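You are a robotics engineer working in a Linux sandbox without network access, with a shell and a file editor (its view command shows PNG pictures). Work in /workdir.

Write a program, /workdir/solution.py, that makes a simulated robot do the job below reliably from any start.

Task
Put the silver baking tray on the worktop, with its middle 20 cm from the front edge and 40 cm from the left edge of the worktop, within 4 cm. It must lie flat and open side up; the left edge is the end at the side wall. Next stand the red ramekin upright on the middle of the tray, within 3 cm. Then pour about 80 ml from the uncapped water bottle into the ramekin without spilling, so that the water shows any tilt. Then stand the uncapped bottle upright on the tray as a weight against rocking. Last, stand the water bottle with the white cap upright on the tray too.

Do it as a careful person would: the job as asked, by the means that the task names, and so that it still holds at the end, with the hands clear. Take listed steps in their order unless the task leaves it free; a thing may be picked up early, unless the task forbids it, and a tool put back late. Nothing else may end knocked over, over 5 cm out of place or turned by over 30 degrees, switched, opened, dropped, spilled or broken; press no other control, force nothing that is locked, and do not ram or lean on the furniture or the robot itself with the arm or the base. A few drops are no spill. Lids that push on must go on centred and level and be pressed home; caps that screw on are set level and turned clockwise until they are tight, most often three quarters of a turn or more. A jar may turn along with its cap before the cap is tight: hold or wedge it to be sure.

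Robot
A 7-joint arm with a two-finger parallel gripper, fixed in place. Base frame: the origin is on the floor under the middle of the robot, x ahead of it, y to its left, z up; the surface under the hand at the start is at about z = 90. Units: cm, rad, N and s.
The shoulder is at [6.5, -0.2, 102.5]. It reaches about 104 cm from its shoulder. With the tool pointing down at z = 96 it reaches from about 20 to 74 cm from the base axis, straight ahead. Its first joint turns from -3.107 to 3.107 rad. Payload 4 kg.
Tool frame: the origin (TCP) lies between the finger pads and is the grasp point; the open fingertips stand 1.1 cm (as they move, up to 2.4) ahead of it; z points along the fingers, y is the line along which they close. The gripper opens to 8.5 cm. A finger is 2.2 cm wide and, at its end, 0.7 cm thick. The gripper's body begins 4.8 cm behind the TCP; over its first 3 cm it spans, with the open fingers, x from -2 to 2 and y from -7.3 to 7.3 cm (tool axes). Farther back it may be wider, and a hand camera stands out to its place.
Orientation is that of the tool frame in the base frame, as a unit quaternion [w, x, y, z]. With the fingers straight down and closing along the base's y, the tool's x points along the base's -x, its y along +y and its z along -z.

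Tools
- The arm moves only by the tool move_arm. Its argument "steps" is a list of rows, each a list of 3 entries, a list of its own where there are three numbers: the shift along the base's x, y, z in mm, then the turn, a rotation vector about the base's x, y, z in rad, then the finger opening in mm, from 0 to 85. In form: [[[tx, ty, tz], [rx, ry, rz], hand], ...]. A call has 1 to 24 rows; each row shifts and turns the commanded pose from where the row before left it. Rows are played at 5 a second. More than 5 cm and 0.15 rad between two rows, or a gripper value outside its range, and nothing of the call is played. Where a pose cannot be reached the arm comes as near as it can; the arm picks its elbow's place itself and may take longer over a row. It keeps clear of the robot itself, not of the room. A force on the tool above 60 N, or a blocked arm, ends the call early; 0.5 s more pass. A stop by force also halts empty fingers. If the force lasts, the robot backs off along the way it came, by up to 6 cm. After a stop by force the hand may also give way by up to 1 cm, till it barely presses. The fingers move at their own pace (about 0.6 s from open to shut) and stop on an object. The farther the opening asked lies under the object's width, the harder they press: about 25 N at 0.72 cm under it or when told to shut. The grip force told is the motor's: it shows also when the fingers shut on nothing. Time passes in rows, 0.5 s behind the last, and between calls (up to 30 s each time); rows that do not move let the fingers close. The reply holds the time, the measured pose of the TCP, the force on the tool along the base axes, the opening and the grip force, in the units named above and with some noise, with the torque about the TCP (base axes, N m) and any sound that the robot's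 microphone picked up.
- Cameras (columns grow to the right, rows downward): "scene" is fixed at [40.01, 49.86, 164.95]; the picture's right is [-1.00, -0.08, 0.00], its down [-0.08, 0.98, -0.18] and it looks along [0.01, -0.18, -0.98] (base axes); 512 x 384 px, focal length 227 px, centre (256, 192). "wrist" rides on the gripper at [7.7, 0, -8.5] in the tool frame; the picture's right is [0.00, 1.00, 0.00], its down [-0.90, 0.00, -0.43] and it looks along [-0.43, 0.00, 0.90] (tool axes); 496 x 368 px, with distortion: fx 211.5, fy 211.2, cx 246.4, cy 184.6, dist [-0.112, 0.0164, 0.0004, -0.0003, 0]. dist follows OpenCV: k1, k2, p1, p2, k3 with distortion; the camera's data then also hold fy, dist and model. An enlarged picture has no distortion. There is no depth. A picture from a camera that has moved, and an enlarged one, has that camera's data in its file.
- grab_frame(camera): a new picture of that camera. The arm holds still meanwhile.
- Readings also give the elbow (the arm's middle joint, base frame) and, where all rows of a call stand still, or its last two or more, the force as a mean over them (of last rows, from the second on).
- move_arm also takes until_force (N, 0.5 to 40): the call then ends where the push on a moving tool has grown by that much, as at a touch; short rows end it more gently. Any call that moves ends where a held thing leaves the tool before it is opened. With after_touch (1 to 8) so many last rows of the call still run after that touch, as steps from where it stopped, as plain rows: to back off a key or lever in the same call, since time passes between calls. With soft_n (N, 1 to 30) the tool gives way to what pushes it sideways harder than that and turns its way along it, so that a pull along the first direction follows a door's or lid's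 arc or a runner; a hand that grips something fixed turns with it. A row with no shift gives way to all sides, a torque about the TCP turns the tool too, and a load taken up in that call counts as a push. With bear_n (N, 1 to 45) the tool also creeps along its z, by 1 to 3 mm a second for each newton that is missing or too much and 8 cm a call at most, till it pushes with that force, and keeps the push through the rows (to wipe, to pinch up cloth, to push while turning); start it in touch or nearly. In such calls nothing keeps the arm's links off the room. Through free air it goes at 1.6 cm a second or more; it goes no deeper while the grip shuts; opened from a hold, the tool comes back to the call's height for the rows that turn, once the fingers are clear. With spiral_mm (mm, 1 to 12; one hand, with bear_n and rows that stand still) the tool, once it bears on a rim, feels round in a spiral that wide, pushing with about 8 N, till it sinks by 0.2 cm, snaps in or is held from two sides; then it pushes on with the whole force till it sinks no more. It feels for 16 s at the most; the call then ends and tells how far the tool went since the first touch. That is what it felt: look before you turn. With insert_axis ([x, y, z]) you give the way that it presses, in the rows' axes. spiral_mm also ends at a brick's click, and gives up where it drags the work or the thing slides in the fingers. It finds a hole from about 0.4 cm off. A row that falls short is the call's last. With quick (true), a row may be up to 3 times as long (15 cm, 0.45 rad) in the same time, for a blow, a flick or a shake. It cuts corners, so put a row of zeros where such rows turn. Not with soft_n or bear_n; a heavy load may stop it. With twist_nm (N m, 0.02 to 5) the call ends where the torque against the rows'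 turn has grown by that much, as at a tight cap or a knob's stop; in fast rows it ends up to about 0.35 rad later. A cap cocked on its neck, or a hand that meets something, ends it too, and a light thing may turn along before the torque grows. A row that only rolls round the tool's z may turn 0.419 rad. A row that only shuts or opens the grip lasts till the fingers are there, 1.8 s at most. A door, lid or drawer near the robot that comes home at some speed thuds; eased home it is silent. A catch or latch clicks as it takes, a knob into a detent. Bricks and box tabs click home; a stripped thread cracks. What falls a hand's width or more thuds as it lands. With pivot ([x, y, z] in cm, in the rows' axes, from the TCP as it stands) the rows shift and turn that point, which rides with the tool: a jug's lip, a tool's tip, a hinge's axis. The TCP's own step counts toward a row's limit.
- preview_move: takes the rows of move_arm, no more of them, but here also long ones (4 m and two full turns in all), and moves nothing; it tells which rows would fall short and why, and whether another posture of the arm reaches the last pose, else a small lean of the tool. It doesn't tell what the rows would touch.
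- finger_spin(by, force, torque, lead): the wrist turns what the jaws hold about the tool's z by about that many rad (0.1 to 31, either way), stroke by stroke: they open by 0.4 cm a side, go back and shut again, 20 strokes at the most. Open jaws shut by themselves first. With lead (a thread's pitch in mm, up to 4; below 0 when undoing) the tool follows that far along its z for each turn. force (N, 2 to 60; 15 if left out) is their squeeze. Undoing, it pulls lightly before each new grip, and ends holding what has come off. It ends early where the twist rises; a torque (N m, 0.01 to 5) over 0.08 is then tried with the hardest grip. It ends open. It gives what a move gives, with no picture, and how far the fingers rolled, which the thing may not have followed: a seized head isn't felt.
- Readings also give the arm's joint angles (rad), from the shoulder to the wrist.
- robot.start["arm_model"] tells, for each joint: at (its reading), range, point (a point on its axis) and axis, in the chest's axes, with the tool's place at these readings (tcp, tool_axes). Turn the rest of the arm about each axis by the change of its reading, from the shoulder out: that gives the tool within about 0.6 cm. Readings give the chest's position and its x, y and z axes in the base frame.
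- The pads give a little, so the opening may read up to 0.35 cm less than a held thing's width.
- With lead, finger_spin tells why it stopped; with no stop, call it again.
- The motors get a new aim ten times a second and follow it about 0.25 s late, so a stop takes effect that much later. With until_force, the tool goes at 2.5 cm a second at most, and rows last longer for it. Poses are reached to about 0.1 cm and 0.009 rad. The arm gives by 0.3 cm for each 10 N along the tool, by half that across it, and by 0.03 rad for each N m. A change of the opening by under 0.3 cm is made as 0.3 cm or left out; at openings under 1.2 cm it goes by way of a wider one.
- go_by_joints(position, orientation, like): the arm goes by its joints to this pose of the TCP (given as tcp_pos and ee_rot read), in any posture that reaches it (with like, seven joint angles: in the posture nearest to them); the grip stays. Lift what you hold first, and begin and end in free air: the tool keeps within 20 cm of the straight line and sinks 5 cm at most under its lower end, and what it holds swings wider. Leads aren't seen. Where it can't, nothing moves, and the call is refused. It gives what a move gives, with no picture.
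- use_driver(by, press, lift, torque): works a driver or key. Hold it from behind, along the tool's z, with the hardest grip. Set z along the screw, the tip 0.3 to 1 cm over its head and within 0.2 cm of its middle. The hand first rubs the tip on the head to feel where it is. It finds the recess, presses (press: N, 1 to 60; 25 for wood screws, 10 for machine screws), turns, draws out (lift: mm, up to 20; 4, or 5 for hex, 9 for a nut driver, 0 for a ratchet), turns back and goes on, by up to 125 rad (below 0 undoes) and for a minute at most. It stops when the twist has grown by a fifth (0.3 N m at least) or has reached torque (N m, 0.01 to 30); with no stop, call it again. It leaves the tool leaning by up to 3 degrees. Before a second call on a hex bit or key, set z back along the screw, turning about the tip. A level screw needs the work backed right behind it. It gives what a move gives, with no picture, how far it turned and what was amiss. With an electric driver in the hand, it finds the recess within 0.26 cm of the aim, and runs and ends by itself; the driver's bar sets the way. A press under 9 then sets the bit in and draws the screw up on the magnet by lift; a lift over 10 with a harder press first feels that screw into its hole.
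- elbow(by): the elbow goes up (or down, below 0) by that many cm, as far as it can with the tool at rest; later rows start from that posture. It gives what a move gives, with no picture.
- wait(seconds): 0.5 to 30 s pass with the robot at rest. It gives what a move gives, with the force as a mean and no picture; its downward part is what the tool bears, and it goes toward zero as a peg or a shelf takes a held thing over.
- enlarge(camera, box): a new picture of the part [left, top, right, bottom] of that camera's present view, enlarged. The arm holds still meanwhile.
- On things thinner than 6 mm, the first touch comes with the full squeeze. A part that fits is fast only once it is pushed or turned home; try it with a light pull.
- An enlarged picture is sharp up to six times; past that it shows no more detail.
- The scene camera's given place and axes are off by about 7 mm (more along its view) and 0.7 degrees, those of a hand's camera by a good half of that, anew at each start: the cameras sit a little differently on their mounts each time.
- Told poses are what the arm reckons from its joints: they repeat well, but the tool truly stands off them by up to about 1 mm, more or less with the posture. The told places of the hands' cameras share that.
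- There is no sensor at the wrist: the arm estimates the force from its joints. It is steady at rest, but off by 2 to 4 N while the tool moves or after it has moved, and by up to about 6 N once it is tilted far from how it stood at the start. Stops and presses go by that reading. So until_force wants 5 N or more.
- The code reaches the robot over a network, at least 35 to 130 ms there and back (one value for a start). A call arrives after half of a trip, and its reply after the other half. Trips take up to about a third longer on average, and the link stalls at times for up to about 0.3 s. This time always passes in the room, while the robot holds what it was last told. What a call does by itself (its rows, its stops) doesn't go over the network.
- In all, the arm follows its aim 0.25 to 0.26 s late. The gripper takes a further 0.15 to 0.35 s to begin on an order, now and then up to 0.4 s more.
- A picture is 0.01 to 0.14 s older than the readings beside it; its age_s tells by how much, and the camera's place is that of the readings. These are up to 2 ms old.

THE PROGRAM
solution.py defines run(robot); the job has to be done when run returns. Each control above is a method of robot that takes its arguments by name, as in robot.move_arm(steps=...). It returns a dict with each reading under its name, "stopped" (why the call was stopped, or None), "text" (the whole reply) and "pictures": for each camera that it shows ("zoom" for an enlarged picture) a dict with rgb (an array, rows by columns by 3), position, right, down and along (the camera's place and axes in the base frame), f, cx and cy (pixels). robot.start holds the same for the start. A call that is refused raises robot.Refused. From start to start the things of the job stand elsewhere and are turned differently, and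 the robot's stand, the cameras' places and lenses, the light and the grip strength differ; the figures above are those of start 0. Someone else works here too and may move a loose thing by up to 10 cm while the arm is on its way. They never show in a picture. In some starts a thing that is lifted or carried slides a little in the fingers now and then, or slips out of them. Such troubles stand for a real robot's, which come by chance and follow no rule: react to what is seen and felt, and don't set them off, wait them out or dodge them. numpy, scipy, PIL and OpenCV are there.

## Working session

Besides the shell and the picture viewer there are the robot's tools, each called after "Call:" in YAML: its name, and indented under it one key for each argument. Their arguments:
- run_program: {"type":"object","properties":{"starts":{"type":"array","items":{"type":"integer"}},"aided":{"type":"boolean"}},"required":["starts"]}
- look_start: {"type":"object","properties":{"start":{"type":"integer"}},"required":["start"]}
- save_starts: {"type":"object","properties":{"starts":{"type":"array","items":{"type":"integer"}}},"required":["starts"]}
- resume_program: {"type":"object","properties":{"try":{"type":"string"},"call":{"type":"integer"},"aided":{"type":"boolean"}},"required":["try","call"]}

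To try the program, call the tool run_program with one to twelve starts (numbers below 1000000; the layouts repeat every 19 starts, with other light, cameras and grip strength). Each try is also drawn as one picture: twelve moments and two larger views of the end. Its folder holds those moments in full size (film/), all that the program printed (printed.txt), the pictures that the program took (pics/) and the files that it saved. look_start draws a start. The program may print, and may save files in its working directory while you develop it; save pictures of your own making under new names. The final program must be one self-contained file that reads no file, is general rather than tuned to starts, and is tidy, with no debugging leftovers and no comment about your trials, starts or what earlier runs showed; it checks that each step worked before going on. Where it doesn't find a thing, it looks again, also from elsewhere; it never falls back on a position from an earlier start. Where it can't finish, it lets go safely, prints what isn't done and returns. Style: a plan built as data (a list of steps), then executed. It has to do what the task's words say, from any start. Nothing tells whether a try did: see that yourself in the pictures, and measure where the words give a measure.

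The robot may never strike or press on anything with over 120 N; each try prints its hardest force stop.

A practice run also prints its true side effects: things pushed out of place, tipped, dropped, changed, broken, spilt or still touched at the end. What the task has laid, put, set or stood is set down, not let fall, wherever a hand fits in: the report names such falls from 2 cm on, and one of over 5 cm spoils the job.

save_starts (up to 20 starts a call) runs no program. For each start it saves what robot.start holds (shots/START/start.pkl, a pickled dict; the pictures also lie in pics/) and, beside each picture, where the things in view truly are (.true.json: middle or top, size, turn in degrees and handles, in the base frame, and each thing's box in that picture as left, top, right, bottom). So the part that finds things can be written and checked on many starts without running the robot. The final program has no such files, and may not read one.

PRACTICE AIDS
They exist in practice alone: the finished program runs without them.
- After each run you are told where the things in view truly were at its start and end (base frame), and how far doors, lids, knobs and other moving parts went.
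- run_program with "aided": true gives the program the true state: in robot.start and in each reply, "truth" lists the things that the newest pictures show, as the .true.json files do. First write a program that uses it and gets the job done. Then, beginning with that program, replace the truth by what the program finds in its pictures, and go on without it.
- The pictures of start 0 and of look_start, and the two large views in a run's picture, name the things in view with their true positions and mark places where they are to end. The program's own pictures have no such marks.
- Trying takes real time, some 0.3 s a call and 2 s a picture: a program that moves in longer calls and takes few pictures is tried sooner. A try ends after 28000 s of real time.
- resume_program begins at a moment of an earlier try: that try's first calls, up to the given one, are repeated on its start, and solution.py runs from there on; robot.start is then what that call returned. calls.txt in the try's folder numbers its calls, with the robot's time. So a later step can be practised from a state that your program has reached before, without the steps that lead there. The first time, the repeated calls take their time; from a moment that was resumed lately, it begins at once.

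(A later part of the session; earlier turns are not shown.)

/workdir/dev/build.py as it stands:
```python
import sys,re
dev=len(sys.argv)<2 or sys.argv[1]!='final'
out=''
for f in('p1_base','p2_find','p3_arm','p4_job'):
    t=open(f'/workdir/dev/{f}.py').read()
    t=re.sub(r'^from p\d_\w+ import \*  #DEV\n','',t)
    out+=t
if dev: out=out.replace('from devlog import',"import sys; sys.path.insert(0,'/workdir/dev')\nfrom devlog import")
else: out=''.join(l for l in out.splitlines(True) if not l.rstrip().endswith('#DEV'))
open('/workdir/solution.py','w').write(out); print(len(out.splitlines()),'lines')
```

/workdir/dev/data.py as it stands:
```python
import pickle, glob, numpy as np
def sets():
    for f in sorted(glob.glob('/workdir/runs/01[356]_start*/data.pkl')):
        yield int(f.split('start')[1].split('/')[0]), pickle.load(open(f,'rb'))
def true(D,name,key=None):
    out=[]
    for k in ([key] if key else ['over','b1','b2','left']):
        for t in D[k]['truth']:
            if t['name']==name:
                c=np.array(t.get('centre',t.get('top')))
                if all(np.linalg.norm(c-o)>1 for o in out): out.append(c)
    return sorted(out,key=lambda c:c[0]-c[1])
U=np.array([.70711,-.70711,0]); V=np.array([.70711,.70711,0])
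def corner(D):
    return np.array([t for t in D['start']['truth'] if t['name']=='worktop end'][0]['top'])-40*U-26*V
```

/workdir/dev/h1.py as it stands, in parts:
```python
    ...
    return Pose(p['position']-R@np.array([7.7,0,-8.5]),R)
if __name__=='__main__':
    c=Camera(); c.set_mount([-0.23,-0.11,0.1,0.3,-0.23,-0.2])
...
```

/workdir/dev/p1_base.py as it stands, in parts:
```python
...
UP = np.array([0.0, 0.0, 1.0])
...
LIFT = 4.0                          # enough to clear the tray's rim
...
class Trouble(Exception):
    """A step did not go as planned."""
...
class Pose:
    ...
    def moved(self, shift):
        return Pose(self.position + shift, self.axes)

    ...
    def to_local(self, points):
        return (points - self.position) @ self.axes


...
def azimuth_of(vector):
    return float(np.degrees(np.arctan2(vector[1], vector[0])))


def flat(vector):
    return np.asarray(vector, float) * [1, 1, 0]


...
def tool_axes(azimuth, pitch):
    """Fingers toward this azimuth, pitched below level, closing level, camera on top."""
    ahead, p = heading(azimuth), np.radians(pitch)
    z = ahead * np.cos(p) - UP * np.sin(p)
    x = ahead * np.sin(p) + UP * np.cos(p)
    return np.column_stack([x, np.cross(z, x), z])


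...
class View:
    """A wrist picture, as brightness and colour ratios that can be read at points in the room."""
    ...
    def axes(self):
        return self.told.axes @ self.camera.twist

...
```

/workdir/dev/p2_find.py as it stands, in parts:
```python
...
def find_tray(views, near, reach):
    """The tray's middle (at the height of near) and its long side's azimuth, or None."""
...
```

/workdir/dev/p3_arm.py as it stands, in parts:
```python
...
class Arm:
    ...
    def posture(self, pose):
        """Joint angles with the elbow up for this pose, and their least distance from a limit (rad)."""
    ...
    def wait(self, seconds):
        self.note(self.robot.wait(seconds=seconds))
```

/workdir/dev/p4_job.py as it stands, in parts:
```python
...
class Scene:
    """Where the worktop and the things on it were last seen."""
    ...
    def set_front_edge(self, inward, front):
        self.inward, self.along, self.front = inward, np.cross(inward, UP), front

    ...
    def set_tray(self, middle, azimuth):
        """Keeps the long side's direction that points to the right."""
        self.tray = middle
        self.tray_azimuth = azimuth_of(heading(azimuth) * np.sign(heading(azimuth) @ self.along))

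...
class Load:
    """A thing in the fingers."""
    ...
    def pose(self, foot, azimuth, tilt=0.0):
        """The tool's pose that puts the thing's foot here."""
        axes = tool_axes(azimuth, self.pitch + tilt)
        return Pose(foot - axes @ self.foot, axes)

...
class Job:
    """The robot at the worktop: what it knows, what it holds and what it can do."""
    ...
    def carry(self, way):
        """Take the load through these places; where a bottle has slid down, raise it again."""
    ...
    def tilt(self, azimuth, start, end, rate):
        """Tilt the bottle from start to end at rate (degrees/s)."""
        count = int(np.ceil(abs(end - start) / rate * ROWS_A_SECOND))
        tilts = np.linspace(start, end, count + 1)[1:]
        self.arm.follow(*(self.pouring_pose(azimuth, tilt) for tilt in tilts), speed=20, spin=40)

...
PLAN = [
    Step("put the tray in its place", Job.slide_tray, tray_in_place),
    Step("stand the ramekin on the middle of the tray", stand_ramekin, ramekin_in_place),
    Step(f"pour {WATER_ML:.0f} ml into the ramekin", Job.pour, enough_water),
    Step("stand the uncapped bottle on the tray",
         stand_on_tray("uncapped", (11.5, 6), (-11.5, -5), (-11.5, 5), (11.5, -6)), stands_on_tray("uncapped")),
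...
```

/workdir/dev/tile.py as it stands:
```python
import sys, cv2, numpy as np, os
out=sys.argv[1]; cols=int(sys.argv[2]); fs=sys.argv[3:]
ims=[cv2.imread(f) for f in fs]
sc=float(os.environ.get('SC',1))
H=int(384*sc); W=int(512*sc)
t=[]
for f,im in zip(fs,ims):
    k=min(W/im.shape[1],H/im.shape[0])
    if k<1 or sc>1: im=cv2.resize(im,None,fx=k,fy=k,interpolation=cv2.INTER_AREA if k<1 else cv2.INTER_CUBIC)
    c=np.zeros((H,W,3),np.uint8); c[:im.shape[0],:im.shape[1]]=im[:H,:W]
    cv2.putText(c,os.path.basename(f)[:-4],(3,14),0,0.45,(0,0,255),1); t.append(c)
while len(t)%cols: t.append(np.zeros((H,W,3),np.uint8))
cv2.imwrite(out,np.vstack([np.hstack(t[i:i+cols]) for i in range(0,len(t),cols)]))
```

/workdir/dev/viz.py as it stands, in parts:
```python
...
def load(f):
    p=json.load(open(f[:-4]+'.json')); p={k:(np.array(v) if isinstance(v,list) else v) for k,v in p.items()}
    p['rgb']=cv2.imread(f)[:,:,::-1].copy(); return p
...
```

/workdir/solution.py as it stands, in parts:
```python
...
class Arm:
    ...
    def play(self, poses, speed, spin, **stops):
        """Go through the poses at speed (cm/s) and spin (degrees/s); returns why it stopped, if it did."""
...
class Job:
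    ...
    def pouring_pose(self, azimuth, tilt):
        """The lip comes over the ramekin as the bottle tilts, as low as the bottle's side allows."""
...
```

```bash
cd /workdir/runs; grep -h -E "ramekin None|ramekin \[" 019_start6[013]/log.txt 019_start59/log.txt | grep -v confirm | cut -c1-100; echo; sed -n 10,60p 019_start62/log.txt | cut -c1-140 | head -14; echo; sed -n 14,60p 019_start59/log.txt | cut -c1-140
```

```text
  104  42   true move ramekin [36.3 18.7 92.3] -> [23.8 49.2 92.7] tilt 0 tcp [ 26.29  23.34 127.02]
  142  66   ramekin None 0.2878922688707895
  204 100   ramekin None 0.28096012445860546
  265 134   ramekin None 0.28389590289234207
  328 168   ramekin None 0.2768222959115156
   87  36   true move ramekin [41.7 25.9 92.3] -> [41.9 20.1 92.3] tilt 0 tcp [ 29.69  27.03 127.02]
  128  55   true move ramekin [41.9 20.1 92.3] -> [27.7 52.2 92.7] tilt 0 tcp [ 29.71  26.98 127.  ]
  169  82   ramekin None 0.3355919262162594
  236 120   ramekin None 0.34122911893720476
  304 158   ramekin None 0.34089638183394344
  371 196   ramekin None 0.3391999447132899
  438 234   ramekin None 0.35028055451682844
  103  42   true move ramekin [38.1 25.4 92.3] -> [24.1 49.3 92.7] tilt 0 tcp [ 26.24  23.38 127.01]
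  141  67   ramekin None 0.31450986726424235
  206 104   ramekin None 0.3210966268530063
  272 141   ramekin None 0.3317322568109568
  338 178   ramekin None 0.31734764527141884
  404 215   ramekin None 0.32891289904561316
  108  42   true move ramekin [39.3 16.7 92.3] -> [20.7 45.7 92.7] tilt 0 tcp [ 22.85  20.06 127.02]
  164  72   ramekin None 0.3133500317431967

   66  25 stand the ramekin on the middle of the tray
   66  25   chose grip the ramekin 1.00
   72  27   confirm ramekin [-0.02  0.39  0.  ] 0.4254942192262698
   74  29   confirm ramekin [ 0.06 -0.1   0.  ] 0.6039554637918293
   80  32   pinch 0.65
   82  33   chose set down the ramekin one 1.00
   91  37   set down [ 0.01 -0.    0.07] [-1.7, -1.3, 0.6]
  100  42   true move ramekin [35.1 26.8 92.3] -> [24.4 56.6 92.7] tilt 0 tcp [ 30.05  27.02 127.01]
  108  44 survey 2 tray [24.58 56.7 ] -45.4 [24.72 57.05] [48.79 13.18] [69.74 13.68] [0.79 0.64]
  108  44 pour 80 ml into the ramekin
  108  44   chose grip the uncapped bottle 1.00
  124  50 survey 2 tray [24.57 56.73] -45.4 [24.72 57.07] [48.77 13.2 ] [69.71 13.72] [0.79 0.65]
  124  50 pour 80 ml into the ramekin
  124  50   chose grip the uncapped bottle 1.00

   72  25 survey 2 tray [20.67 45.86] -44.8 [39.09 16.96] [43.09  4.65] [56.22  6.01] [0.68 0.65]
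   72  25 stand the ramekin on the middle of the tray
   72  25   chose grip the ramekin 1.00
   78  27   true move bottle cap [58.7 -9.2 90.7] -> [ 56.2   5.7 108.9] tilt 0 tcp [ 36.12  14.   116.96]
   78  27   true move bottle cap [ 56.2   5.7 108.9] -> [58.7 -9.2 90.7] tilt 0 tcp [ 36.12  14.   116.96]
   78  27   confirm ramekin [ 0.05 -0.18  0.  ] 0.4776613519963
   80  29   confirm ramekin [-0.04 -0.03  0.  ] 0.6472837701559057
   87  32   pinch 0.68
   88  33   chose set down the ramekin one 1.00
   98  37   set down [-0.   -0.08  0.06] [0.7, -0.4, -2.3]
  108  42   true move ramekin [39.3 16.7 92.3] -> [20.7 45.7 92.7] tilt 0 tcp [ 22.85  20.06 127.02]
  108  42   true move bottle cap [58.7 -9.2 90.7] -> [ 56.2   5.7 108.9] tilt 0 tcp [ 22.85  20.06 127.02]
  116  44   true move bottle cap [ 56.2   5.7 108.9] -> [58.7 -9.2 90.7] tilt 0 tcp [ 31.41 -16.65 117.97]
  116  44 survey 2 tray [20.72 45.8 ] -44.7 [20.74 46.03] [43.13  4.7 ] [56.27  6.05] [0.68 0.67]
  116  44 pour 80 ml into the ramekin
  116  44   chose grip the uncapped bottle 0.79
  119  46   true move bottle cap [58.7 -9.2 90.7] -> [ 56.2   5.7 108.9] tilt 0 tcp [ 38.34  -6.26 117.  ]
  119  46   true move bottle cap [ 56.2   5.7 108.9] -> [58.7 -9.2 90.7] tilt 0 tcp [ 38.34  -6.26 117.  ]
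  126  48   true move bottle cap [58.7 -9.2 90.7] -> [ 56.2   5.7 108.9] tilt 0 tcp [ 22.82  20.16 126.98]
  134  50   true move bottle cap [ 56.2   5.7 108.9] -> [58.7 -9.2 90.7] tilt 0 tcp [ 31.41 -16.67 118.01]
  134  50 survey 2 tray [20.62 45.87] -44.7 [20.65 46.1 ] [43.05  4.71] [56.21  6.03] [0.67 0.66]
  134  50 pour 80 ml into the ramekin
  134  50   chose grip the uncapped bottle 0.78
  137  52   true move bottle cap [58.7 -9.2 90.7] -> [ 56.2   5.7 108.9] tilt 0 tcp [ 38.2   -6.24 117.  ]
  137  52   true move bottle cap [ 56.2   5.7 108.9] -> [58.7 -9.2 90.7] tilt 0 tcp [ 38.2   -6.24 117.  ]
  137  52   confirm uncapped [ 0.1  -0.15  0.  ] 0.47339165276041867
  139  54   true move bottle cap [58.7 -9.2 90.7] -> [ 56.2   5.7 108.9] tilt 0 tcp [ 38.26  -6.38 100.06]
  139  54   confirm uncapped [0.04 0.11 0.  ] 0.6279952005567927
  141  56   true move bottle cap [ 56.2   5.7 108.9] -> [58.7 -9.2 90.7] tilt 0 tcp [40.79 -0.88 98.93]
  141  56   confirm uncapped [ 0.   -0.04  0.  ] 0.6164139209427593
  145  58   grip 57.0 5.92 10.6
  149  60   grip 55.1 5.83 18.2
  149  61   true move bottle cap [58.7 -9.2 90.7] -> [ 56.2   5.7 108.9] tilt 0 tcp [43.23  4.66 99.02]
  149  61   true move bottle cap [ 56.2   5.7 108.9] -> [58.7 -9.2 90.7] tilt 0 tcp [43.23  4.66 99.02]
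  149  61   pin [1.25 0.71] [ 0.04 -0.11 -0.09]
  149  61       true-est [-0.1   0.39  0.05] tilt 0 est 0.0 grip h 9.0
  150  63   true move bottle cap [58.7 -9.2 90.7] -> [ 56.2   5.7 108.9] tilt 0 tcp [ 43.15   4.69 103.06]
  150  63   true move bottle cap [ 56.2   5.7 108.9] -> [58.7 -9.2 90.7] tilt 0 tcp [ 43.15   4.69 103.06]
  150  63   hold [0.75]
  150  63       true-est [-0.    0.4   0.08] tilt 0 est 0.7 grip h 9.0
  153  65   true move bottle cap [58.7 -9.2 90.7] -> [ 56.2   5.7 108.9] tilt 0 tcp [ 43.17   4.68 103.03]
  153  65   true move bottle cap [ 56.2   5.7 108.9] -> [58.7 -9.2 90.7] tilt 0 tcp [ 43.17   4.68 103.03]
  153  65   hold [0.75]
  153  65       true-est [-0.07  0.39  0.07] tilt 0 est 0.0 grip h 9.0
  153  65   level 14.52 388 ml 282/16
  153  65   chose pour 1.00
  156  67   hold [0.57]
```

```bash
cd /workdir/runs; grep -v "true move" 019_start61/log.txt | sed -n 8,20p | cut -c1-120; sed -n 26,37p 019_start61/calls.txt; echo; grep -v "true move" 019_start60/log.txt | grep -v true-est | sed -n '24,40p' | cut -c1-120;  grep -v "true move" 019_start60/log.txt | tail -14 | cut -c1-120; ls 019_start62/pics | grep png | tr '\n' ' '; ls 019_start60/pics | grep png | tail -8 | tr '\n' ' '; ls 019_start59/pics | grep png | tr '\n' ' '
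```

```text
   66  25 survey 2 tray [27.63 52.36] -44.8 [41.6  25.89] [51.22 15.42] [63.89 18.26] [0.67 0.6 ]
   66  25 stand the ramekin on the middle of the tray
   66  25   chose grip the ramekin 1.00
   72  27   confirm ramekin [-0.03 -0.04  0.  ] 0.49685883283800153
   73  29   confirm ramekin [-0.04  0.03  0.  ] 0.6836995801470106
   94  38 survey 2 tray [27.65 52.32] -44.8 [41.82 20.09] [51.18 15.47] [63.88 18.26] [0.69 0.63]
   94  38 stand the ramekin on the middle of the tray
   94  38   chose grip the ramekin 1.00
   99  40   confirm ramekin [-0.03 -0.05  0.  ] 0.49337762425636494
  101  42   confirm ramekin [-0.01  0.03  0.  ] 0.6871470287362799
  107  45   pinch 0.73
  109  46   chose set down the ramekin one 0.94
  118  50   set down [0.03 0.03 0.03] [-0.3, -1.6, -0.4]
26 71.8 s go_by_joints
27 71.8 s grab_frame
28 73.4 s move_arm
29 73.5 s grab_frame
30 74.7 s move_arm
31 76.4 s move_arm
32 78.0 s move_arm
33 79.5 s move_arm
34 81.0 s move_arm
35 87.0 s go_by_joints
36 87.1 s grab_frame
37 94.3 s go_by_joints

  127  55   pin [1.24 0.65] [0.02 0.03 0.07]
  129  57 ! slip [-0.52  2.47 -0.41  0.14 -0.94]
  132  60   hold [0.64]
  132  60   level 14.56 389 ml 256/23
  132  60   chose pour 0.57
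  136  62   hold [0.46]
  139  64   hold [0.64]
  142  66   hold [0.48]
  142  66   ramekin None 0.2878922688707895
  156  72   set down [ 0.03 -0.02  0.01] [-0.3, 0.1, -7.3]
  177  79 survey 2 tray [23.97 49.24] -45.4 [23.81 49.41] [46.49 14.16] [53.59 18.51] [0.68 0.64]
  177  79 pour 80 ml into the ramekin
  177  79   chose grip the uncapped bottle 0.59
  179  81   confirm uncapped [0.03 0.15 0.  ] 0.6945494103405873
  182  83   confirm uncapped [-0.05  0.13  0.  ] 0.7884992381893458
  184  85   confirm uncapped [ 0.07 -0.04  0.  ] 0.7537338027068452
  187  87   grip 57.0 6.0 11.8
  368 185   confirm uncapped [0.02 0.14 0.  ] 0.8021804980061742
  370 187   confirm uncapped [ 0.05 -0.05  0.  ] 0.7627910130743034
  374 189   grip 57.0 5.97 8.9
  378 191   grip 54.6 5.85 17.5
  378 192   pin [1.27 0.64] [-0.02  0.07 -0.01]
  378 192       true-est [ 0.03 -0.05  0.06] tilt 0 est 0.7 grip h 9.0
  379 194   hold [0.7]
  379 194       true-est [-0.03 -0.07  0.07] tilt 1 est 0.6 grip h 9.0
  381 196   hold [0.68]
  381 196       true-est [-0.03 -0.05  0.06] tilt 1 est 0.6 grip h 9.0
  381 196   level 14.52 388 ml 264/21
  381 196   chose pour 0.55
  386 198 ! lost [-0.11  0.09  0.83  0.01 10.25]
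  386 198       true-est [-3.68  1.4   0.33] tilt 10 est 0.0 grip h 9.0
000_scene.png 000_wrist.png 004_wrist.png 007_wrist.png 009_wrist.png 012_wrist.png 015_wrist.png 018_wrist.png 031_wrist.png 034_wrist.png 037_wrist.png 039_wrist.png 056_wrist.png 059_wrist.png 061_wrist.png 064_wrist.png 067_wrist.png 069_wrist.png 072_wrist.png 075_wrist.png 077_wrist.png 080_wrist.png 082_wrist.png 085_wrist.png 087_wrist.png 090_wrist.png 092_wrist.png 095_wrist.png 097_wrist.png 100_wrist.png 101_zoom.png 216_wrist.png 218_wrist.png 220_wrist.png 222_wrist.png 228_wrist.png 230_wrist.png 232_wrist.png 234_wrist.png 000_scene.png 000_wrist.png 004_wrist.png 007_wrist.png 009_wrist.png 012_wrist.png 015_wrist.png 018_wrist.png 032_wrist.png 035_wrist.png 038_wrist.png 040_wrist.png 057_wrist.png 060_wrist.png 062_wrist.png 065_wrist.png 068_wrist.png 070_wrist.png 072_wrist.png 074_wrist.png 080_wrist.png 082_wrist.png 085_wrist.png 087_wrist.png 089_wrist.png 093_wrist.png 108_wrist.png 110_wrist.png 113_wrist.png 115_wrist.png 118_wrist.png 120_wrist.png 122_wrist.png 125_wrist.png 127_wrist.png 129_wrist.png 132_wrist.png 134_wrist.png 135_zoom.png 
```

```bash
cd /workdir; R=runs; SC=0.8 python3 dev/tile.py /tmp/t1.png 4 $R/019_start62/pics/061_wrist.png $R/019_start62/pics/069_wrist.png $R/019_start59/pics/062_wrist.png $R/019_start59/pics/115_wrist.png $R/019_start60/pics/232_wrist.png $R/019_start60/pics/234_wrist.png $(ls $R/019_start60/film/* | tail -2); tail -5 $R/019_start60/calls.txt; grep -v "true move" $R/019_start58/log.txt | tail -42 | grep -A9 -B3 "2.72" | cut -c1-120; ls $R/019_start60/film
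```

```text
196 381.4 s grab_frame
197 386.0 s move_arm
198 386.0 s grab_frame
199 390.1 s move_arm
200 391.1 s move_arm
  335 166   chose pour 1.00
  338 168   hold [0.35]
  338 168       true-est [-0.01  0.07  0.05] tilt 1 est 0.5 grip h 9.0
  341 170 ! slip [-0.33  1.03 -0.44  0.16  2.72]
  341 170       true-est [ 0.02 -0.06 -0.01] tilt 3 est 2.7 grip h 9.4
  346 173 ! lost [ -0.07   0.69   0.2    0.8  -16.97]
  346 173       true-est [-0.02 -0.02 -0.05] tilt 45 est 44.9 grip h 9.4
  363 180   set down [-0.02 -0.01  0.52] [0.6, 1.1, -3.8]
  384 187 survey 2 tray [23.99 49.27] -45.1 [23.91 49.63] [47.26 13.37] [60.3   7.55] [0.67 0.54 0.45]
  384 187 pour 80 ml into the ramekin
  384 187   chose grip the uncapped bottle 1.00
  387 189   confirm uncapped [-0.08  0.07  0.  ] 0.5699867576399523
  389 191   confirm uncapped [ 0.19 -0.18  0.  ] 0.6505808449230509
00_0s.png
01_24s.png
02_51s.png
03_70s.png
04_88s.png
05_119s.png
06_144s.png
07_187s.png
08_221s.png
09_266s.png
10_333s.png
11_391s.png
```

View /tmp/t1.png

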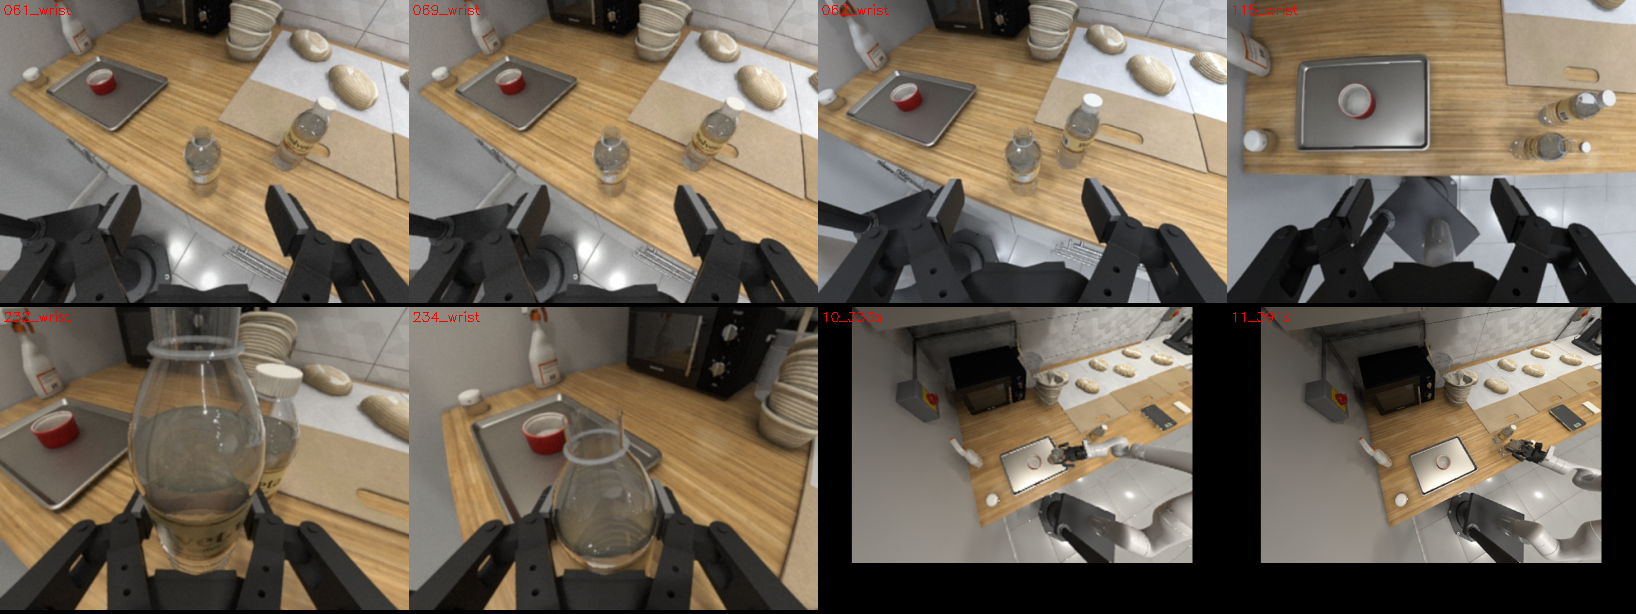

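```bash
cd /workdir; grep -v "true move" runs/019_start59/log.txt | grep -A1 "slip" | cut -c1-110; cat > dev/pics.py <<'E'
import glob,re,numpy as np
def wrists(run):
    """call number -> picture file, for grab_frame calls"""
    calls=[int(l.split()[0]) for l in open(run+'/calls.txt') if 'grab_frame' in l]
    fs=sorted(glob.glob(run+'/pics/*_wrist.png'))[1:]
    assert len(calls)==len(fs),(len(calls),len(fs))
    return dict(zip(calls,fs))
E
cd dev; python3 - <<'E'
from pics import *
import cv2
ims=[]
for run,ns in (('58',(53,59,96,99,170,173)),('59',(61,67,70,72))):
    W=wrists('/workdir/runs/019_start'+run)
    for n in ns:
        im=cv2.imread(W[n])[:,140:360]; im=cv2.resize(im,None,fx=1.6,fy=1.6,interpolation=cv2.INTER_CUBIC)
        cv2.putText(im,run+':%d'%n,(5,20),0,.7,(0,0,255),2); ims.append(im)
cv2.imwrite('/tmp/t2.png',np.vstack([np.hstack(ims[:5]),np.hstack(ims[5:])]))
E
```

```text
  159  69 ! slip [-0.22  1.33 -0.72  0.23  2.11]
  159  69       true-est [0.05 0.24 0.03] tilt 4 est 2.4 grip h 9.7
  164  72 ! slip [-0.04  0.76 -0.29  0.12 -2.99]
  164  72       true-est [0.27 0.1  0.01] tilt 44 est 48.1 grip h 10.0Traceback (most recent call last):
  File "<stdin>", line 7, in <module>
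KeyError: 70
```

View /tmp/t2.png

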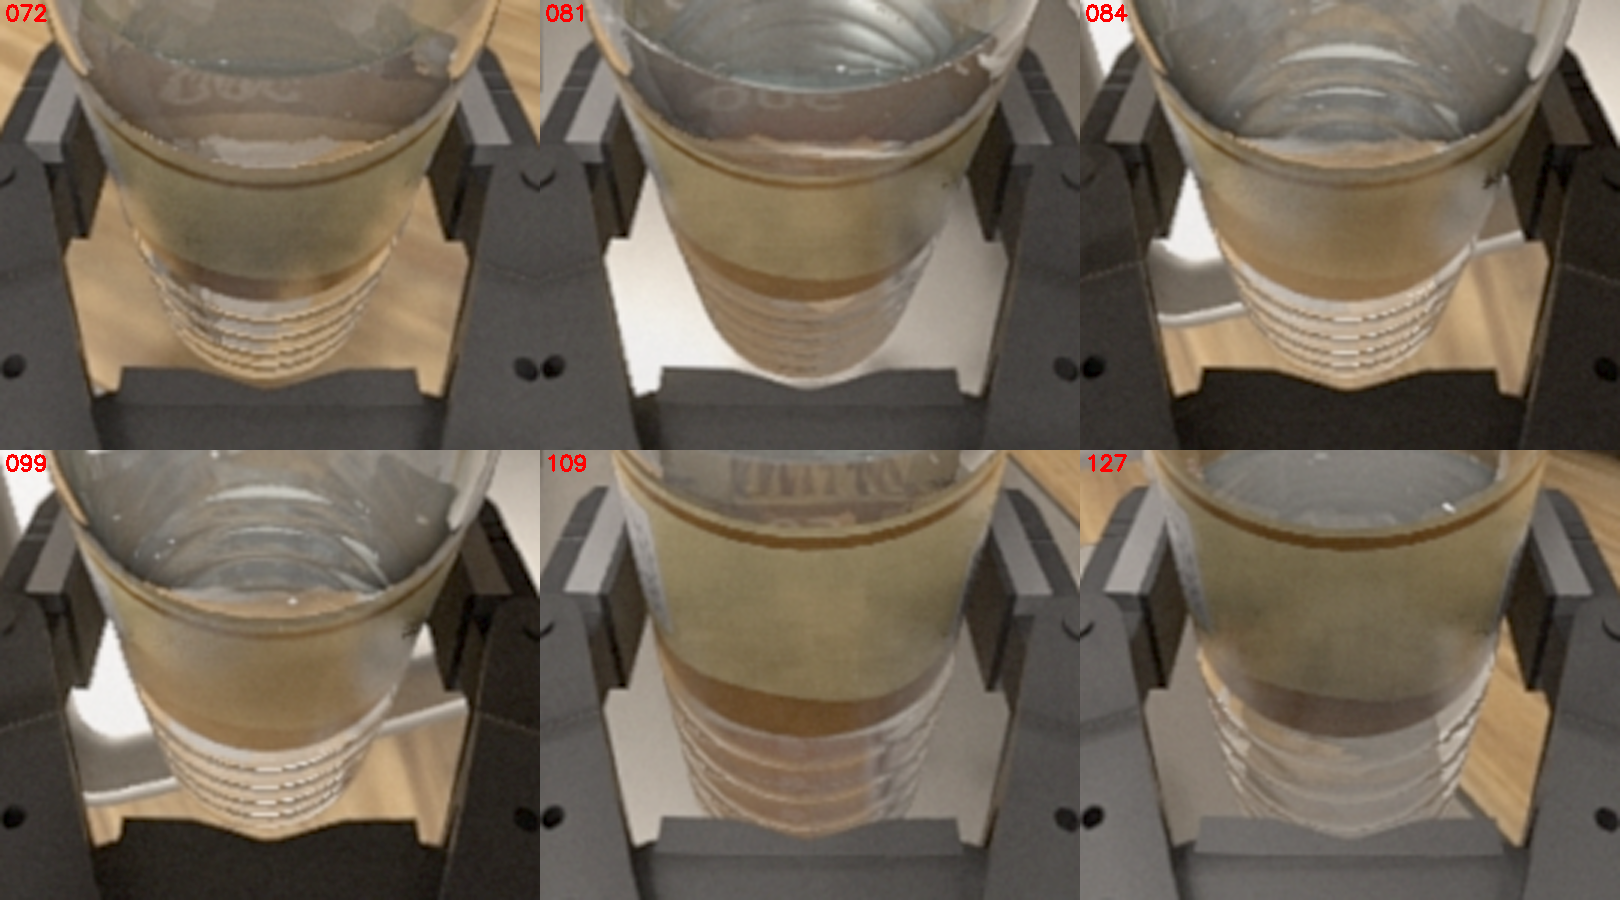

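```bash
cd /workdir/dev; python3 - <<'E'
from pics import *
import cv2
ims=[]
for run,ns in (('58',(53,59,96,99,170,173)),('59',(61,67,69,72))):
    W=wrists('/workdir/runs/019_start'+run)
    for n in ns:
        im=cv2.imread(W[n])[:,140:360]; im=cv2.resize(im,None,fx=1.6,fy=1.6,interpolation=cv2.INTER_CUBIC)
        cv2.putText(im,run+':%d'%n,(5,20),0,.7,(0,0,255),2); ims.append(im)
cv2.imwrite('/tmp/t5.png',np.vstack([np.hstack(ims[:5]),np.hstack(ims[5:])]))
E
```

```text
(no output)
```

View /tmp/t5.png

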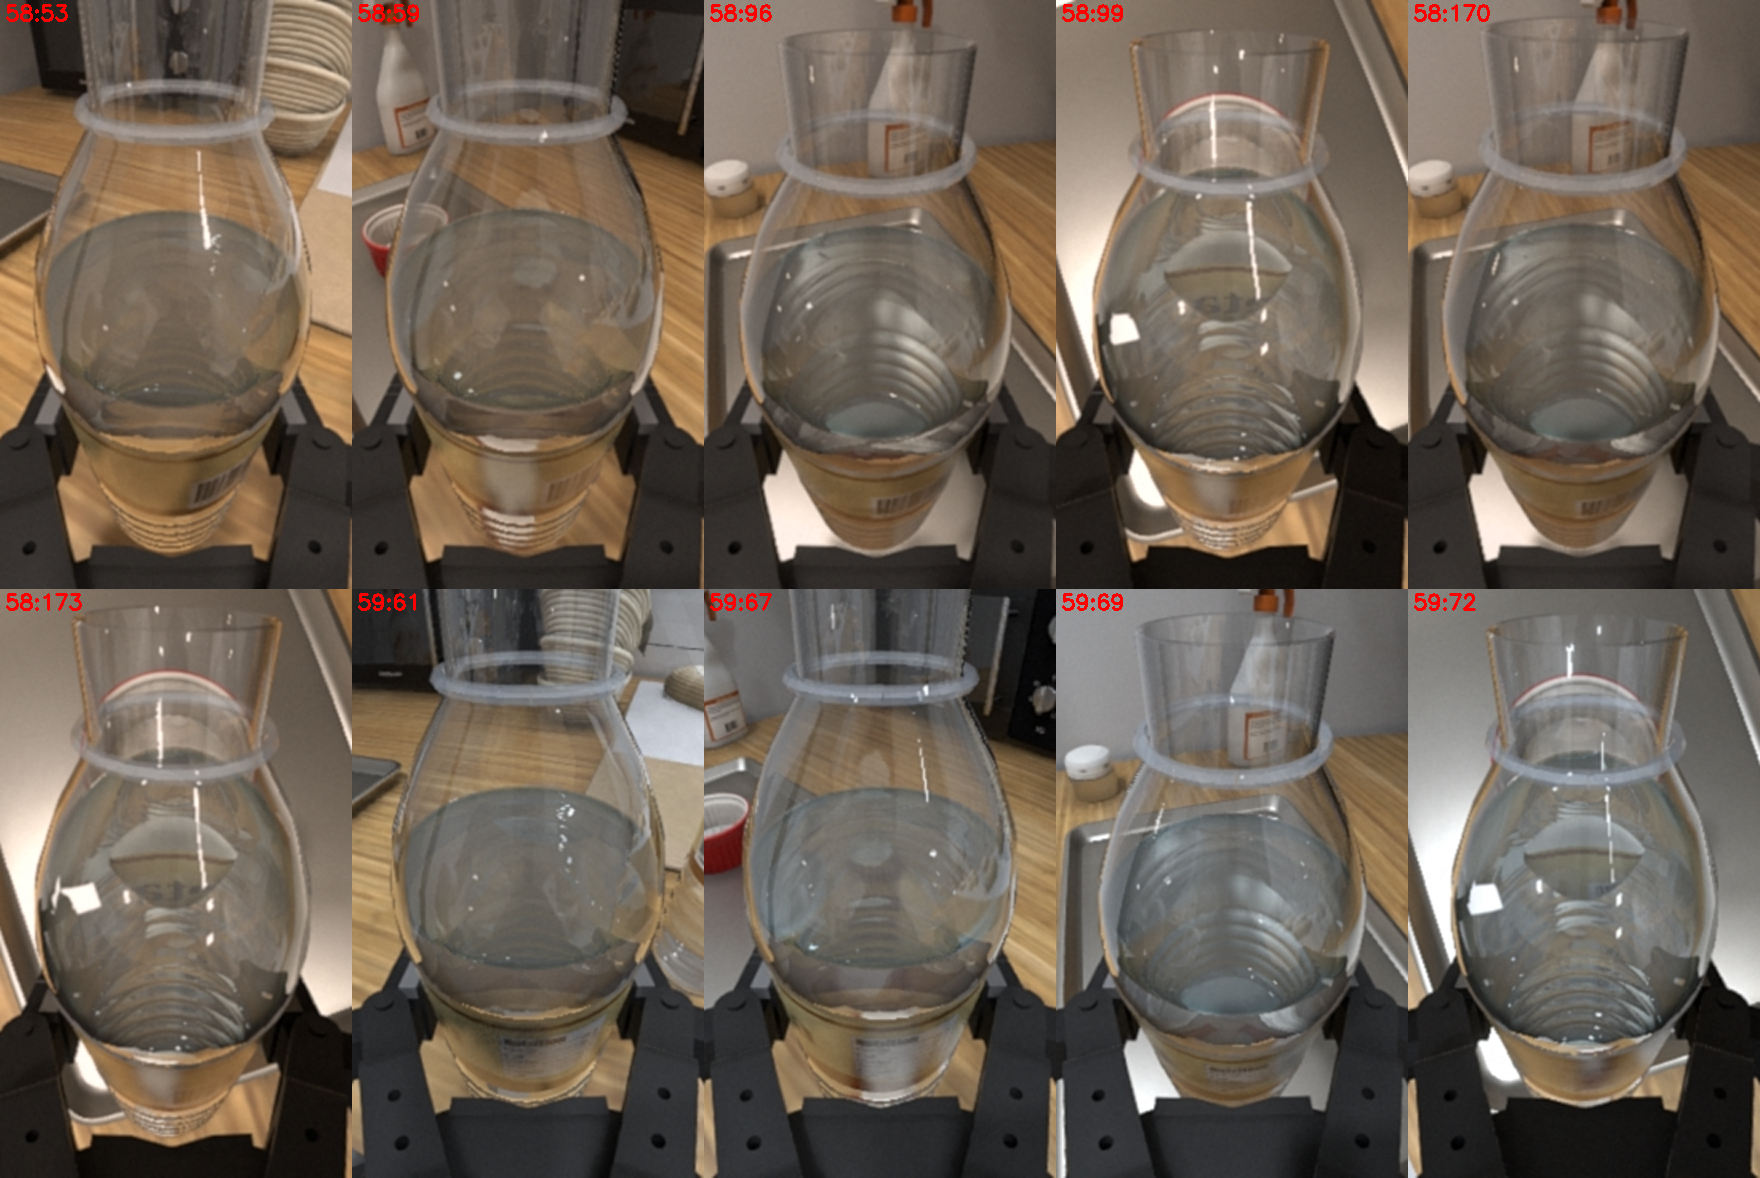

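```bash
cd /workdir
grep -v "true move" runs/019_start63/log.txt | sed -n 18,36p | cut -c1-100; grep -n "arm_model" -r dev/*.py | head -3; ls shots | head -3
cat > dev/x_flow.py <<'E'
import sys; sys.path.insert(0,'/workdir/dev')
from p4_job import *
import pickle
def run(robot):
    st=dict(robot.start)
    D=pickle.load(open('/workdir/runs/015_start44/data.pkl','rb'))['start']
    for k in('arm_model','pictures'): st.setdefault(k,D[k]); 
    st['pictures']=D['pictures']
    class R:
        start=st; Refused=robot.Refused
        def __getattr__(s,k): return getattr(robot,k)
    job=Job(R()); arm=job.arm; arm.opening=float(OPENING)
    az=azimuth_of(arm.pose.axes[:,2]); job.scene.feet['ramekin']=np.array([24.1,49.3,90.4])
    job.load=Load('uncapped',-9*tool_axes(0.,18)[2],18.,[])
    job.tilt(az,0,45,20); job.tilt(az,45,66,10)
    t=66
    for nxt in (68,70,72,74,76,78,80):
        job.tilt(az,t,nxt,10); t=nxt; t0=arm.reading['t']; F=[arm.reading['contact_force'][2]]; T=[0]
        for i in range(10):
            arm.wait(0.5); F.append(arm.reading['contact_force'][2]); T.append(arm.reading['t']-t0)
        F=np.array(F); print(t,'F0 %.2f'%F[0],np.round(102*(F[1:]-F[1])).astype(int),'first',round(102*(F[1]-F[0])),'dt %.2f'%(T[-1]/10))
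    print(arm.reading['text'])
    job.tilt(az,t,54,15); job.tilt(az,54,0,20); arm.wait(2)
    robot.grab_frame(camera='wrist')
E
```

```text
  111  44   chose grip the uncapped bottle 0.93
  114  46   confirm uncapped [-0.1   0.06  0.  ] 0.5839758412848991
  116  48   confirm uncapped [ 0.21 -0.17  0.  ] 0.6947659868683193
  118  50   confirm uncapped [-0.06 -0.01  0.  ] 0.6586931182447372
  121  52   grip 57.0 6.07 9.1
  125  54   grip 54.7 6.04 13.0
  128  56   grip 53.3 5.97 18.0
  128  57   pin [1.31 0.68] [0.1  0.13 0.1 ]
  128  57       true-est [ 0.02 -0.01 -0.06] tilt 0 est 0.5 grip h 9.0
  130  59   hold [0.7]
  130  59       true-est [ 0.03 -0.02 -0.05] tilt 0 est 0.4 grip h 9.0
  132  61   hold [0.7]
  132  61       true-est [-0.05  0.06 -0.03] tilt 0 est 0.3 grip h 9.0
  132  61   level 14.50 388 ml 240/38
  132  61   chose pour 1.00
  135  63   hold [0.78]
  135  63       true-est [-0.03  0.05 -0.02] tilt 0 est 0.7 grip h 9.0
  138  65   hold [0.76]
  138  65       true-est [-0.02  0.05 -0.09] tilt 0 est 0.0 grip h 9.0
dev/lib.py:17:        m=start['arm_model']; s.at=np.array(m['at']); s.rng=np.array(m['range'])
dev/lib.py:41:        s.robot=robot; s.kin=Kin(robot.start) if 'arm_model' in robot.start else None; s.take(robot.start); s.gap=85 if s.r['finger_gap']>8.4 else 0
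dev/p3_arm.py:39:        model, chest = robot.start["arm_model"], np.array(robot.start["chest axes"])
0
1
10
```

```bash
cd /workdir; sed 's/OPENING/53.3/' dev/x_flow.py > solution.py
```

```text
(no output)
```

Call:
resume_program:
  try: "019_start63"
  call: 64

```text
start 63: the program ran to its end; ended at 231 s after 83 calls; force stops 0; side effects: water is still touched; picture: runs/020_start63/film.png
truly, at the start (base frame, cm): baking tray middle [46.7, 46.7, 90.9], turned -45.0 degrees; worktop end top [28.3, 53.8, 90.0], turned -45.0 degrees; ramekin middle [38.1, 25.4, 92.3], turned 130.0 degrees; baking sheet top [46.7, 46.7, 90.4], turned -45.0 degrees; water bottle middle [45.1, 7.9, 99.6], turned 110.0 degrees; water bottle middle [61.3, 4.1, 99.6], turned 144.0 degrees
truly, at the end (base frame, cm): baking tray middle [24.1, 49.6, 90.9], turned -45.0 degrees; water bottle middle [29.0, 39.1, 103.5], turned 156.0 degrees; water bottle middle [61.3, 4.1, 99.6], turned 144.0 degrees; dial middle [-4.3, 63.6, 94.8], turned to 0.0 degrees (shut 0.0, open 355.0); kitchen timer middle [-4.3, 63.6, 91.7], turned -30.0 degrees
truly, parts that move: dial turns from 0 (shut) to 355 (open) degrees: 0 at the start, 0 to 0 on the way, 0 at the end; right tin cupboard door turns from 0 (shut) to 85 (open) degrees: 0 at the start, 0 to 0 on the way, 0 at the end; top tool unit drawer slides from 0 (shut) to 475 (open) mm: 0 at the start, 0 to 0 on the way, 0 at the end
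68 F0 -3.00 [  0 -10 -20   0 -10 -20 -20 -10 -20 -31] first 0 dt 1.05
70 F0 -3.70 [  0 -20   0   0 -10   0   0 -10   0   0] first 31 dt 1.05
72 F0 -3.30 [  0  10   0   0 -10   0  10  10 -10  10] first 10 dt 1.06
74 F0 -2.60 [ 0 20 10 10 10 10 10 10 20 20] first 0 dt 1.04
76 F0 -1.80 [ 0 20 10 10  0 10 10  0 10 10] first 0 dt 1.05
78 F0 -3.10 [  0 -20 -10  10   0   0  10  10  10   0] first 61 dt 1.06
80 F0 -3.50 [ 0  0 10 10 20 10 31 31 20 31] first 20 dt 1.05
t: 222.2
tcp_pos: [29.0, 39.32, 97.87]
ee_rot: [0.06, 0.526, 0.847, -0.037]
contact_force: [-0.1, -0.4, -3.0]
mean force: [-0.19, -0.56, -3.03]
wrist_torque: [0.09, 0.02, -0.19]
finger_gap: 5.97
grasp_force: 18.1
joint angles: [1.007, 0.473, -0.166, 1.478, 0.19, 1.292, 0.81]
elbow: [16.7, 15.91, 139.99]
chest position: [0.0, -0.01, 102.47]
chest axes: [[1.0, 0.0, 0.0], [0.0, 1.0, 0.0], [0.0, 0.0, 1.0]]
```

```bash
cd /workdir; python3 - <<'E'
t=open('dev/x_flow.py').read()
a=t.index("        job.tilt(az,t,nxt,10)"); b=t.index("    print(arm.reading['text'])")
t=t[:a]+'''        p=job.pouring_pose(az,nxt); t=nxt
        arm.play([p,p,p],20,40); F=[arm.reading.get('mean force',[0,0,np.nan])[2]]; t0=arm.reading['t']
        for i in range(8):
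            arm.wait(0.5); F.append(arm.reading['mean force'][2])
        F=np.array(F); print(t,'F0 %.2f'%F[0],np.round(102*(F[1:]-F[0])),'dt %.2f'%((arm.reading['t']-t0)/8))
'''+t[b:].replace("    print(arm.reading['text'])\n","")
open('dev/x_flow.py','w').write(t)
E
sed 's/OPENING/53.3/' dev/x_flow.py > solution.py
```

```text
(no output)
```

Call:
resume_program:
  try: "019_start63"
  call: 64

```text
start 63: the program ran to its end; ended at 218 s after 69 calls; force stops 0; side effects: water is still touched; picture: runs/021_start63/film.png
truly, at the start (base frame, cm): baking tray middle [46.7, 46.7, 90.9], turned -45.0 degrees; worktop end top [28.3, 53.8, 90.0], turned -45.0 degrees; ramekin middle [38.1, 25.4, 92.3], turned 130.0 degrees; baking sheet top [46.7, 46.7, 90.4], turned -45.0 degrees; water bottle middle [45.1, 7.9, 99.6], turned 110.0 degrees; water bottle middle [61.3, 4.1, 99.6], turned 144.0 degrees
truly, at the end (base frame, cm): baking tray middle [24.1, 49.6, 90.9], turned -45.0 degrees; water bottle middle [29.0, 39.1, 103.5], turned 156.0 degrees; water bottle middle [61.3, 4.1, 99.6], turned 144.0 degrees; dial middle [-4.3, 63.6, 94.8], turned to 0.0 degrees (shut 0.0, open 355.0); kitchen timer middle [-4.3, 63.6, 91.7], turned -30.0 degrees
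truly, parts that move: dial turns from 0 (shut) to 355 (open) degrees: 0 at the start, 0 to 0 on the way, 0 at the end
68 F0 -3.05 [13. 14. 13. 13. 11.  8.  9.  7.] dt 1.05
70 F0 -4.15 [ 6.  6.  7.  8. 10.  8.  8. 10.] dt 1.05
72 F0 -4.11 [-11. -10.  -7.   0.   1.   0.   2.   2.] dt 1.05
74 F0 -3.45 [44. 50. 51. 52. 53. 54. 56. 55.] dt 1.05
76 F0 -3.16 [-7. -4. -4.  1.  1.  1.  2.  5.] dt 1.05
78 F0 -3.18 [-6. -6. -6. -7. -5. -3. -1.  1.] dt 1.05
80 F0 -3.16 [ 2.  9. 10. 15. 17. 21. 23. 22.] dt 1.04
```

```bash
cd /workdir; python3 dev/build.py
cd dev; cat > plan_sim.py <<'E'
# offline check of the planner (no physics): true places, perfect moves
import sys,os,pickle; sys.path.insert(0,'/workdir/dev')
import devlog; LOGS=[]; devlog.LOG=lambda *a: LOGS.append(' '.join(map(str,a))); devlog.HELD=lambda *a:0
import p1_base
if 'PITCH' in os.environ: p1_base.BOTTLE_GRIP_PITCH=float(os.environ['PITCH'])
import p4_job; from p4_job import *
from data import *
class FakeRobot:
    class Refused(Exception): pass
    def __init__(s,start): s.start=start
class FakeArm(Arm):
    worst=9
    def travel(s,pose):
        m=s.posture(pose)[1]
        if m<0: raise Trouble('no way')
        s.pose=pose
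    def play(s,poses,speed,spin,**k):
        for p in (poses[len(poses)//2],poses[-1]):
            m=s.posture(p)[1]
            if m<s.worst: s.worst=m; s.worst_at=sys._getframe(2).f_code.co_name
        s.pose=poses[-1]
    def feel(s,pose,force): s.pose=pose.moved(UP*1.5); return True
    def grip(s,o): s.opening=o; return (1.0,25) if o==0 else (6.0,18)
    def wait(s,t): pass
class FakeJob(Job):
    def look(s): return None
    def check_hold(s,*a,**k): return None
    def gauge(s): return 388 if s.full_ml is None else s.left_ml
    def pour_once(s,az):
        for a,b in((0,45),(45,82),(82,0)): s.tilt(az,a,b,30)
        s.left_ml=308
    def lift(s,name,azimuth,pitch):
        foot=s.scene.feet[name]; s.load=Load(name,s.arm.pose.to_local(foot),pitch,[(foot,azimuth)]); s.carry([(foot+UP*LIFT,azimuth)])
    def survey(s): pass
Scene.confirm=lambda *a,**k: True
p4_job.find_tray=lambda v,near,reach:(near,JOB.scene.tray_azimuth); p4_job.find_tray.dbg=0
def setup(s,D,rng=None):
    global JOB
    j=JOB=FakeJob(FakeRobot(D['start'])); j.arm.__class__=FakeArm; sc=j.scene; c=corner(D)
    sc.set_front_edge(V,c@V); sc.left=c@U
    sc.set_tray(flat(true(D,'baking tray')[0])+UP*90,-45.)
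    b=true(D,'water bottle'); sc.feet={'ramekin':flat(true(D,'ramekin')[0])+UP*90,'uncapped':flat(b[0])+UP*90,'capped':flat(b[1])+UP*90}
    import cal; cm=cal.cam(s,D); sc.views=[View(D[k]['pic'],cm) for k in('over','b1')]
    return j
def go(j,before=None):
    n=0
    while n<12:
        un=[st for st in PLAN if not st.done(j)]
        if not un: return 'ok %d'%n
        n+=1
        if before: before(j,PLAN.index(un[0]))
        try:
            slid=un[0] is PLAN[0]; feet=dict(j.scene.feet)
            p4_job.attempt(j,un[0]) if hasattr(p4_job,'attempt') else un[0].do(j)
            if slid and all(feet[k] is j.scene.feet[k] for k in feet): j.scene.set_tray(j.scene.tray_goal,-45.)
        except Trouble as t: return 'FAIL %s: %s'%(un[0].words[:20],t)
    return 'FAIL loop'
if __name__=='__main__':
    for s,D in sets():
        LOGS.clear(); j=setup(s,D); r=go(j)
        print(s,r,'margin %.2f'%j.arm.worst,j.arm.worst_at,' '.join(l.split()[-1] for l in LOGS if 'chose' in l))
E
(PITCH=18 python3 plan_sim.py > /tmp/a.txt 2>&1 &) ; time PITCH=12 python3 plan_sim.py > /tmp/b.txt 2>&1; sleep 5; paste -d'|' /tmp/a.txt /tmp/b.txt
```

```text
1269 lines
38 ok 5 margin 0.19 withdraw 0.49 0.49 1.00 1.00 1.00 1.00 1.00 1.00 1.00|38 ok 5 margin 0.19 withdraw 0.49 0.49 1.00 1.00 0.95 1.00 1.00 1.00 1.00
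39 ok 5 margin 0.23 withdraw 1.00 1.00 1.00 1.00 1.00 1.00 1.00 1.00 1.00|39 ok 5 margin 0.21 withdraw 1.00 1.00 1.00 1.00 0.86 1.00 1.00 1.00 1.00
40 ok 5 margin 0.18 withdraw 1.00 1.00 1.00 1.00 0.79 1.00 1.00 1.00 1.00|40 ok 5 margin 0.10 withdraw 1.00 1.00 1.00 1.00 0.59 1.00 0.89 1.00 1.00
41 ok 5 margin 0.23 withdraw 1.00 1.00 1.00 1.00 0.62 0.58 1.00 1.00 1.00|41 ok 5 margin 0.10 withdraw 1.00 1.00 1.00 1.00 0.40 0.52 0.97 1.00 1.00
42 ok 5 margin 0.12 withdraw 1.00 1.00 1.00 1.00 1.00 1.00 1.00 1.00 1.00|42 ok 5 margin 0.12 withdraw 1.00 1.00 1.00 1.00 1.00 1.00 1.00 1.00 1.00
43 ok 5 margin 0.19 withdraw 1.00 1.00 1.00 1.00 1.00 1.00 1.00 1.00 1.00|43 ok 5 margin 0.19 withdraw 1.00 1.00 1.00 1.00 0.93 1.00 1.00 1.00 1.00
44 ok 5 margin 0.23 withdraw 0.94 0.94 1.00 1.00 0.92 1.00 1.00 1.00 1.00|44 ok 5 margin 0.21 withdraw 0.94 0.94 1.00 1.00 0.70 1.00 1.00 1.00 1.00
45 ok 5 margin 0.12 withdraw 1.00 1.00 1.00 1.00 1.00 1.00 1.00 1.00 1.00|45 ok 5 margin 0.12 withdraw 1.00 1.00 1.00 1.00 0.98 1.00 1.00 1.00 1.00
46 ok 5 margin 0.16 withdraw 1.00 1.00 1.00 1.00 0.99 1.00 1.00 1.00 1.00|46 ok 5 margin 0.09 withdraw 1.00 1.00 1.00 1.00 0.84 1.00 1.00 1.00 1.00
47 ok 5 margin 0.23 withdraw 0.83 0.83 1.00 1.00 1.00 1.00 1.00 1.00 1.00|47 ok 5 margin 0.21 withdraw 0.83 0.83 1.00 1.00 0.89 1.00 1.00 1.00 1.00
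48 ok 5 margin 0.26 withdraw 1.00 1.00 1.00 1.00 0.75 1.00 1.00 1.00 1.00|48 ok 5 margin 0.20 withdraw 1.00 1.00 1.00 1.00 0.60 0.98 1.00 1.00 1.00
49 ok 5 margin 0.26 withdraw 0.54 0.54 1.00 1.00 0.99 1.00 1.00 1.00 1.00|49 ok 5 margin 0.20 withdraw 0.54 0.54 1.00 1.00 0.75 1.00 1.00 1.00 1.00
50 ok 5 margin 0.23 withdraw 1.00 1.00 1.00 1.00 1.00 1.00 1.00 1.00 1.00|50 ok 5 margin 0.21 withdraw 1.00 1.00 1.00 1.00 0.80 1.00 1.00 1.00 1.00
51 ok 5 margin 0.17 withdraw 0.70 0.70 1.00 1.00 1.00 1.00 1.00 1.00 1.00|51 ok 5 margin 0.17 withdraw 0.70 0.70 1.00 1.00 0.94 1.00 1.00 1.00 1.00
52 ok 5 margin 0.12 withdraw 1.00 1.00 1.00 1.00 1.00 1.00 1.00 1.00 1.00|52 ok 5 margin 0.12 withdraw 1.00 1.00 1.00 1.00 0.86 1.00 1.00 1.00 1.00
53 ok 5 margin 0.22 withdraw 1.00 1.00 1.00 1.00 1.00 1.00 1.00 1.00 1.00|53 ok 5 margin 0.21 withdraw 1.00 1.00 1.00 1.00 0.81 1.00 1.00 1.00 1.00
54 ok 5 margin 0.16 withdraw 1.00 1.00 1.00 1.00 0.29 0.77 1.00 1.00 1.00|54 ok 5 margin 0.10 withdraw 1.00 1.00 1.00 1.00 0.17 0.51 1.00 1.00 1.00
55 ok 5 margin 0.26 withdraw 1.00 1.00 1.00 1.00 0.92 1.00 1.00 1.00 1.00|55 ok 5 margin 0.20 withdraw 1.00 1.00 1.00 1.00 0.71 1.00 1.00 1.00 1.00
56 ok 5 margin 0.23 withdraw 1.00 1.00 1.00 1.00 1.00 1.00 1.00 1.00 1.00|56 ok 5 margin 0.21 withdraw 1.00 1.00 1.00 1.00 1.00 1.00 1.00 1.00 1.00
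real	0m20.157s
user	0m19.694s
sys	0m0.227s
```

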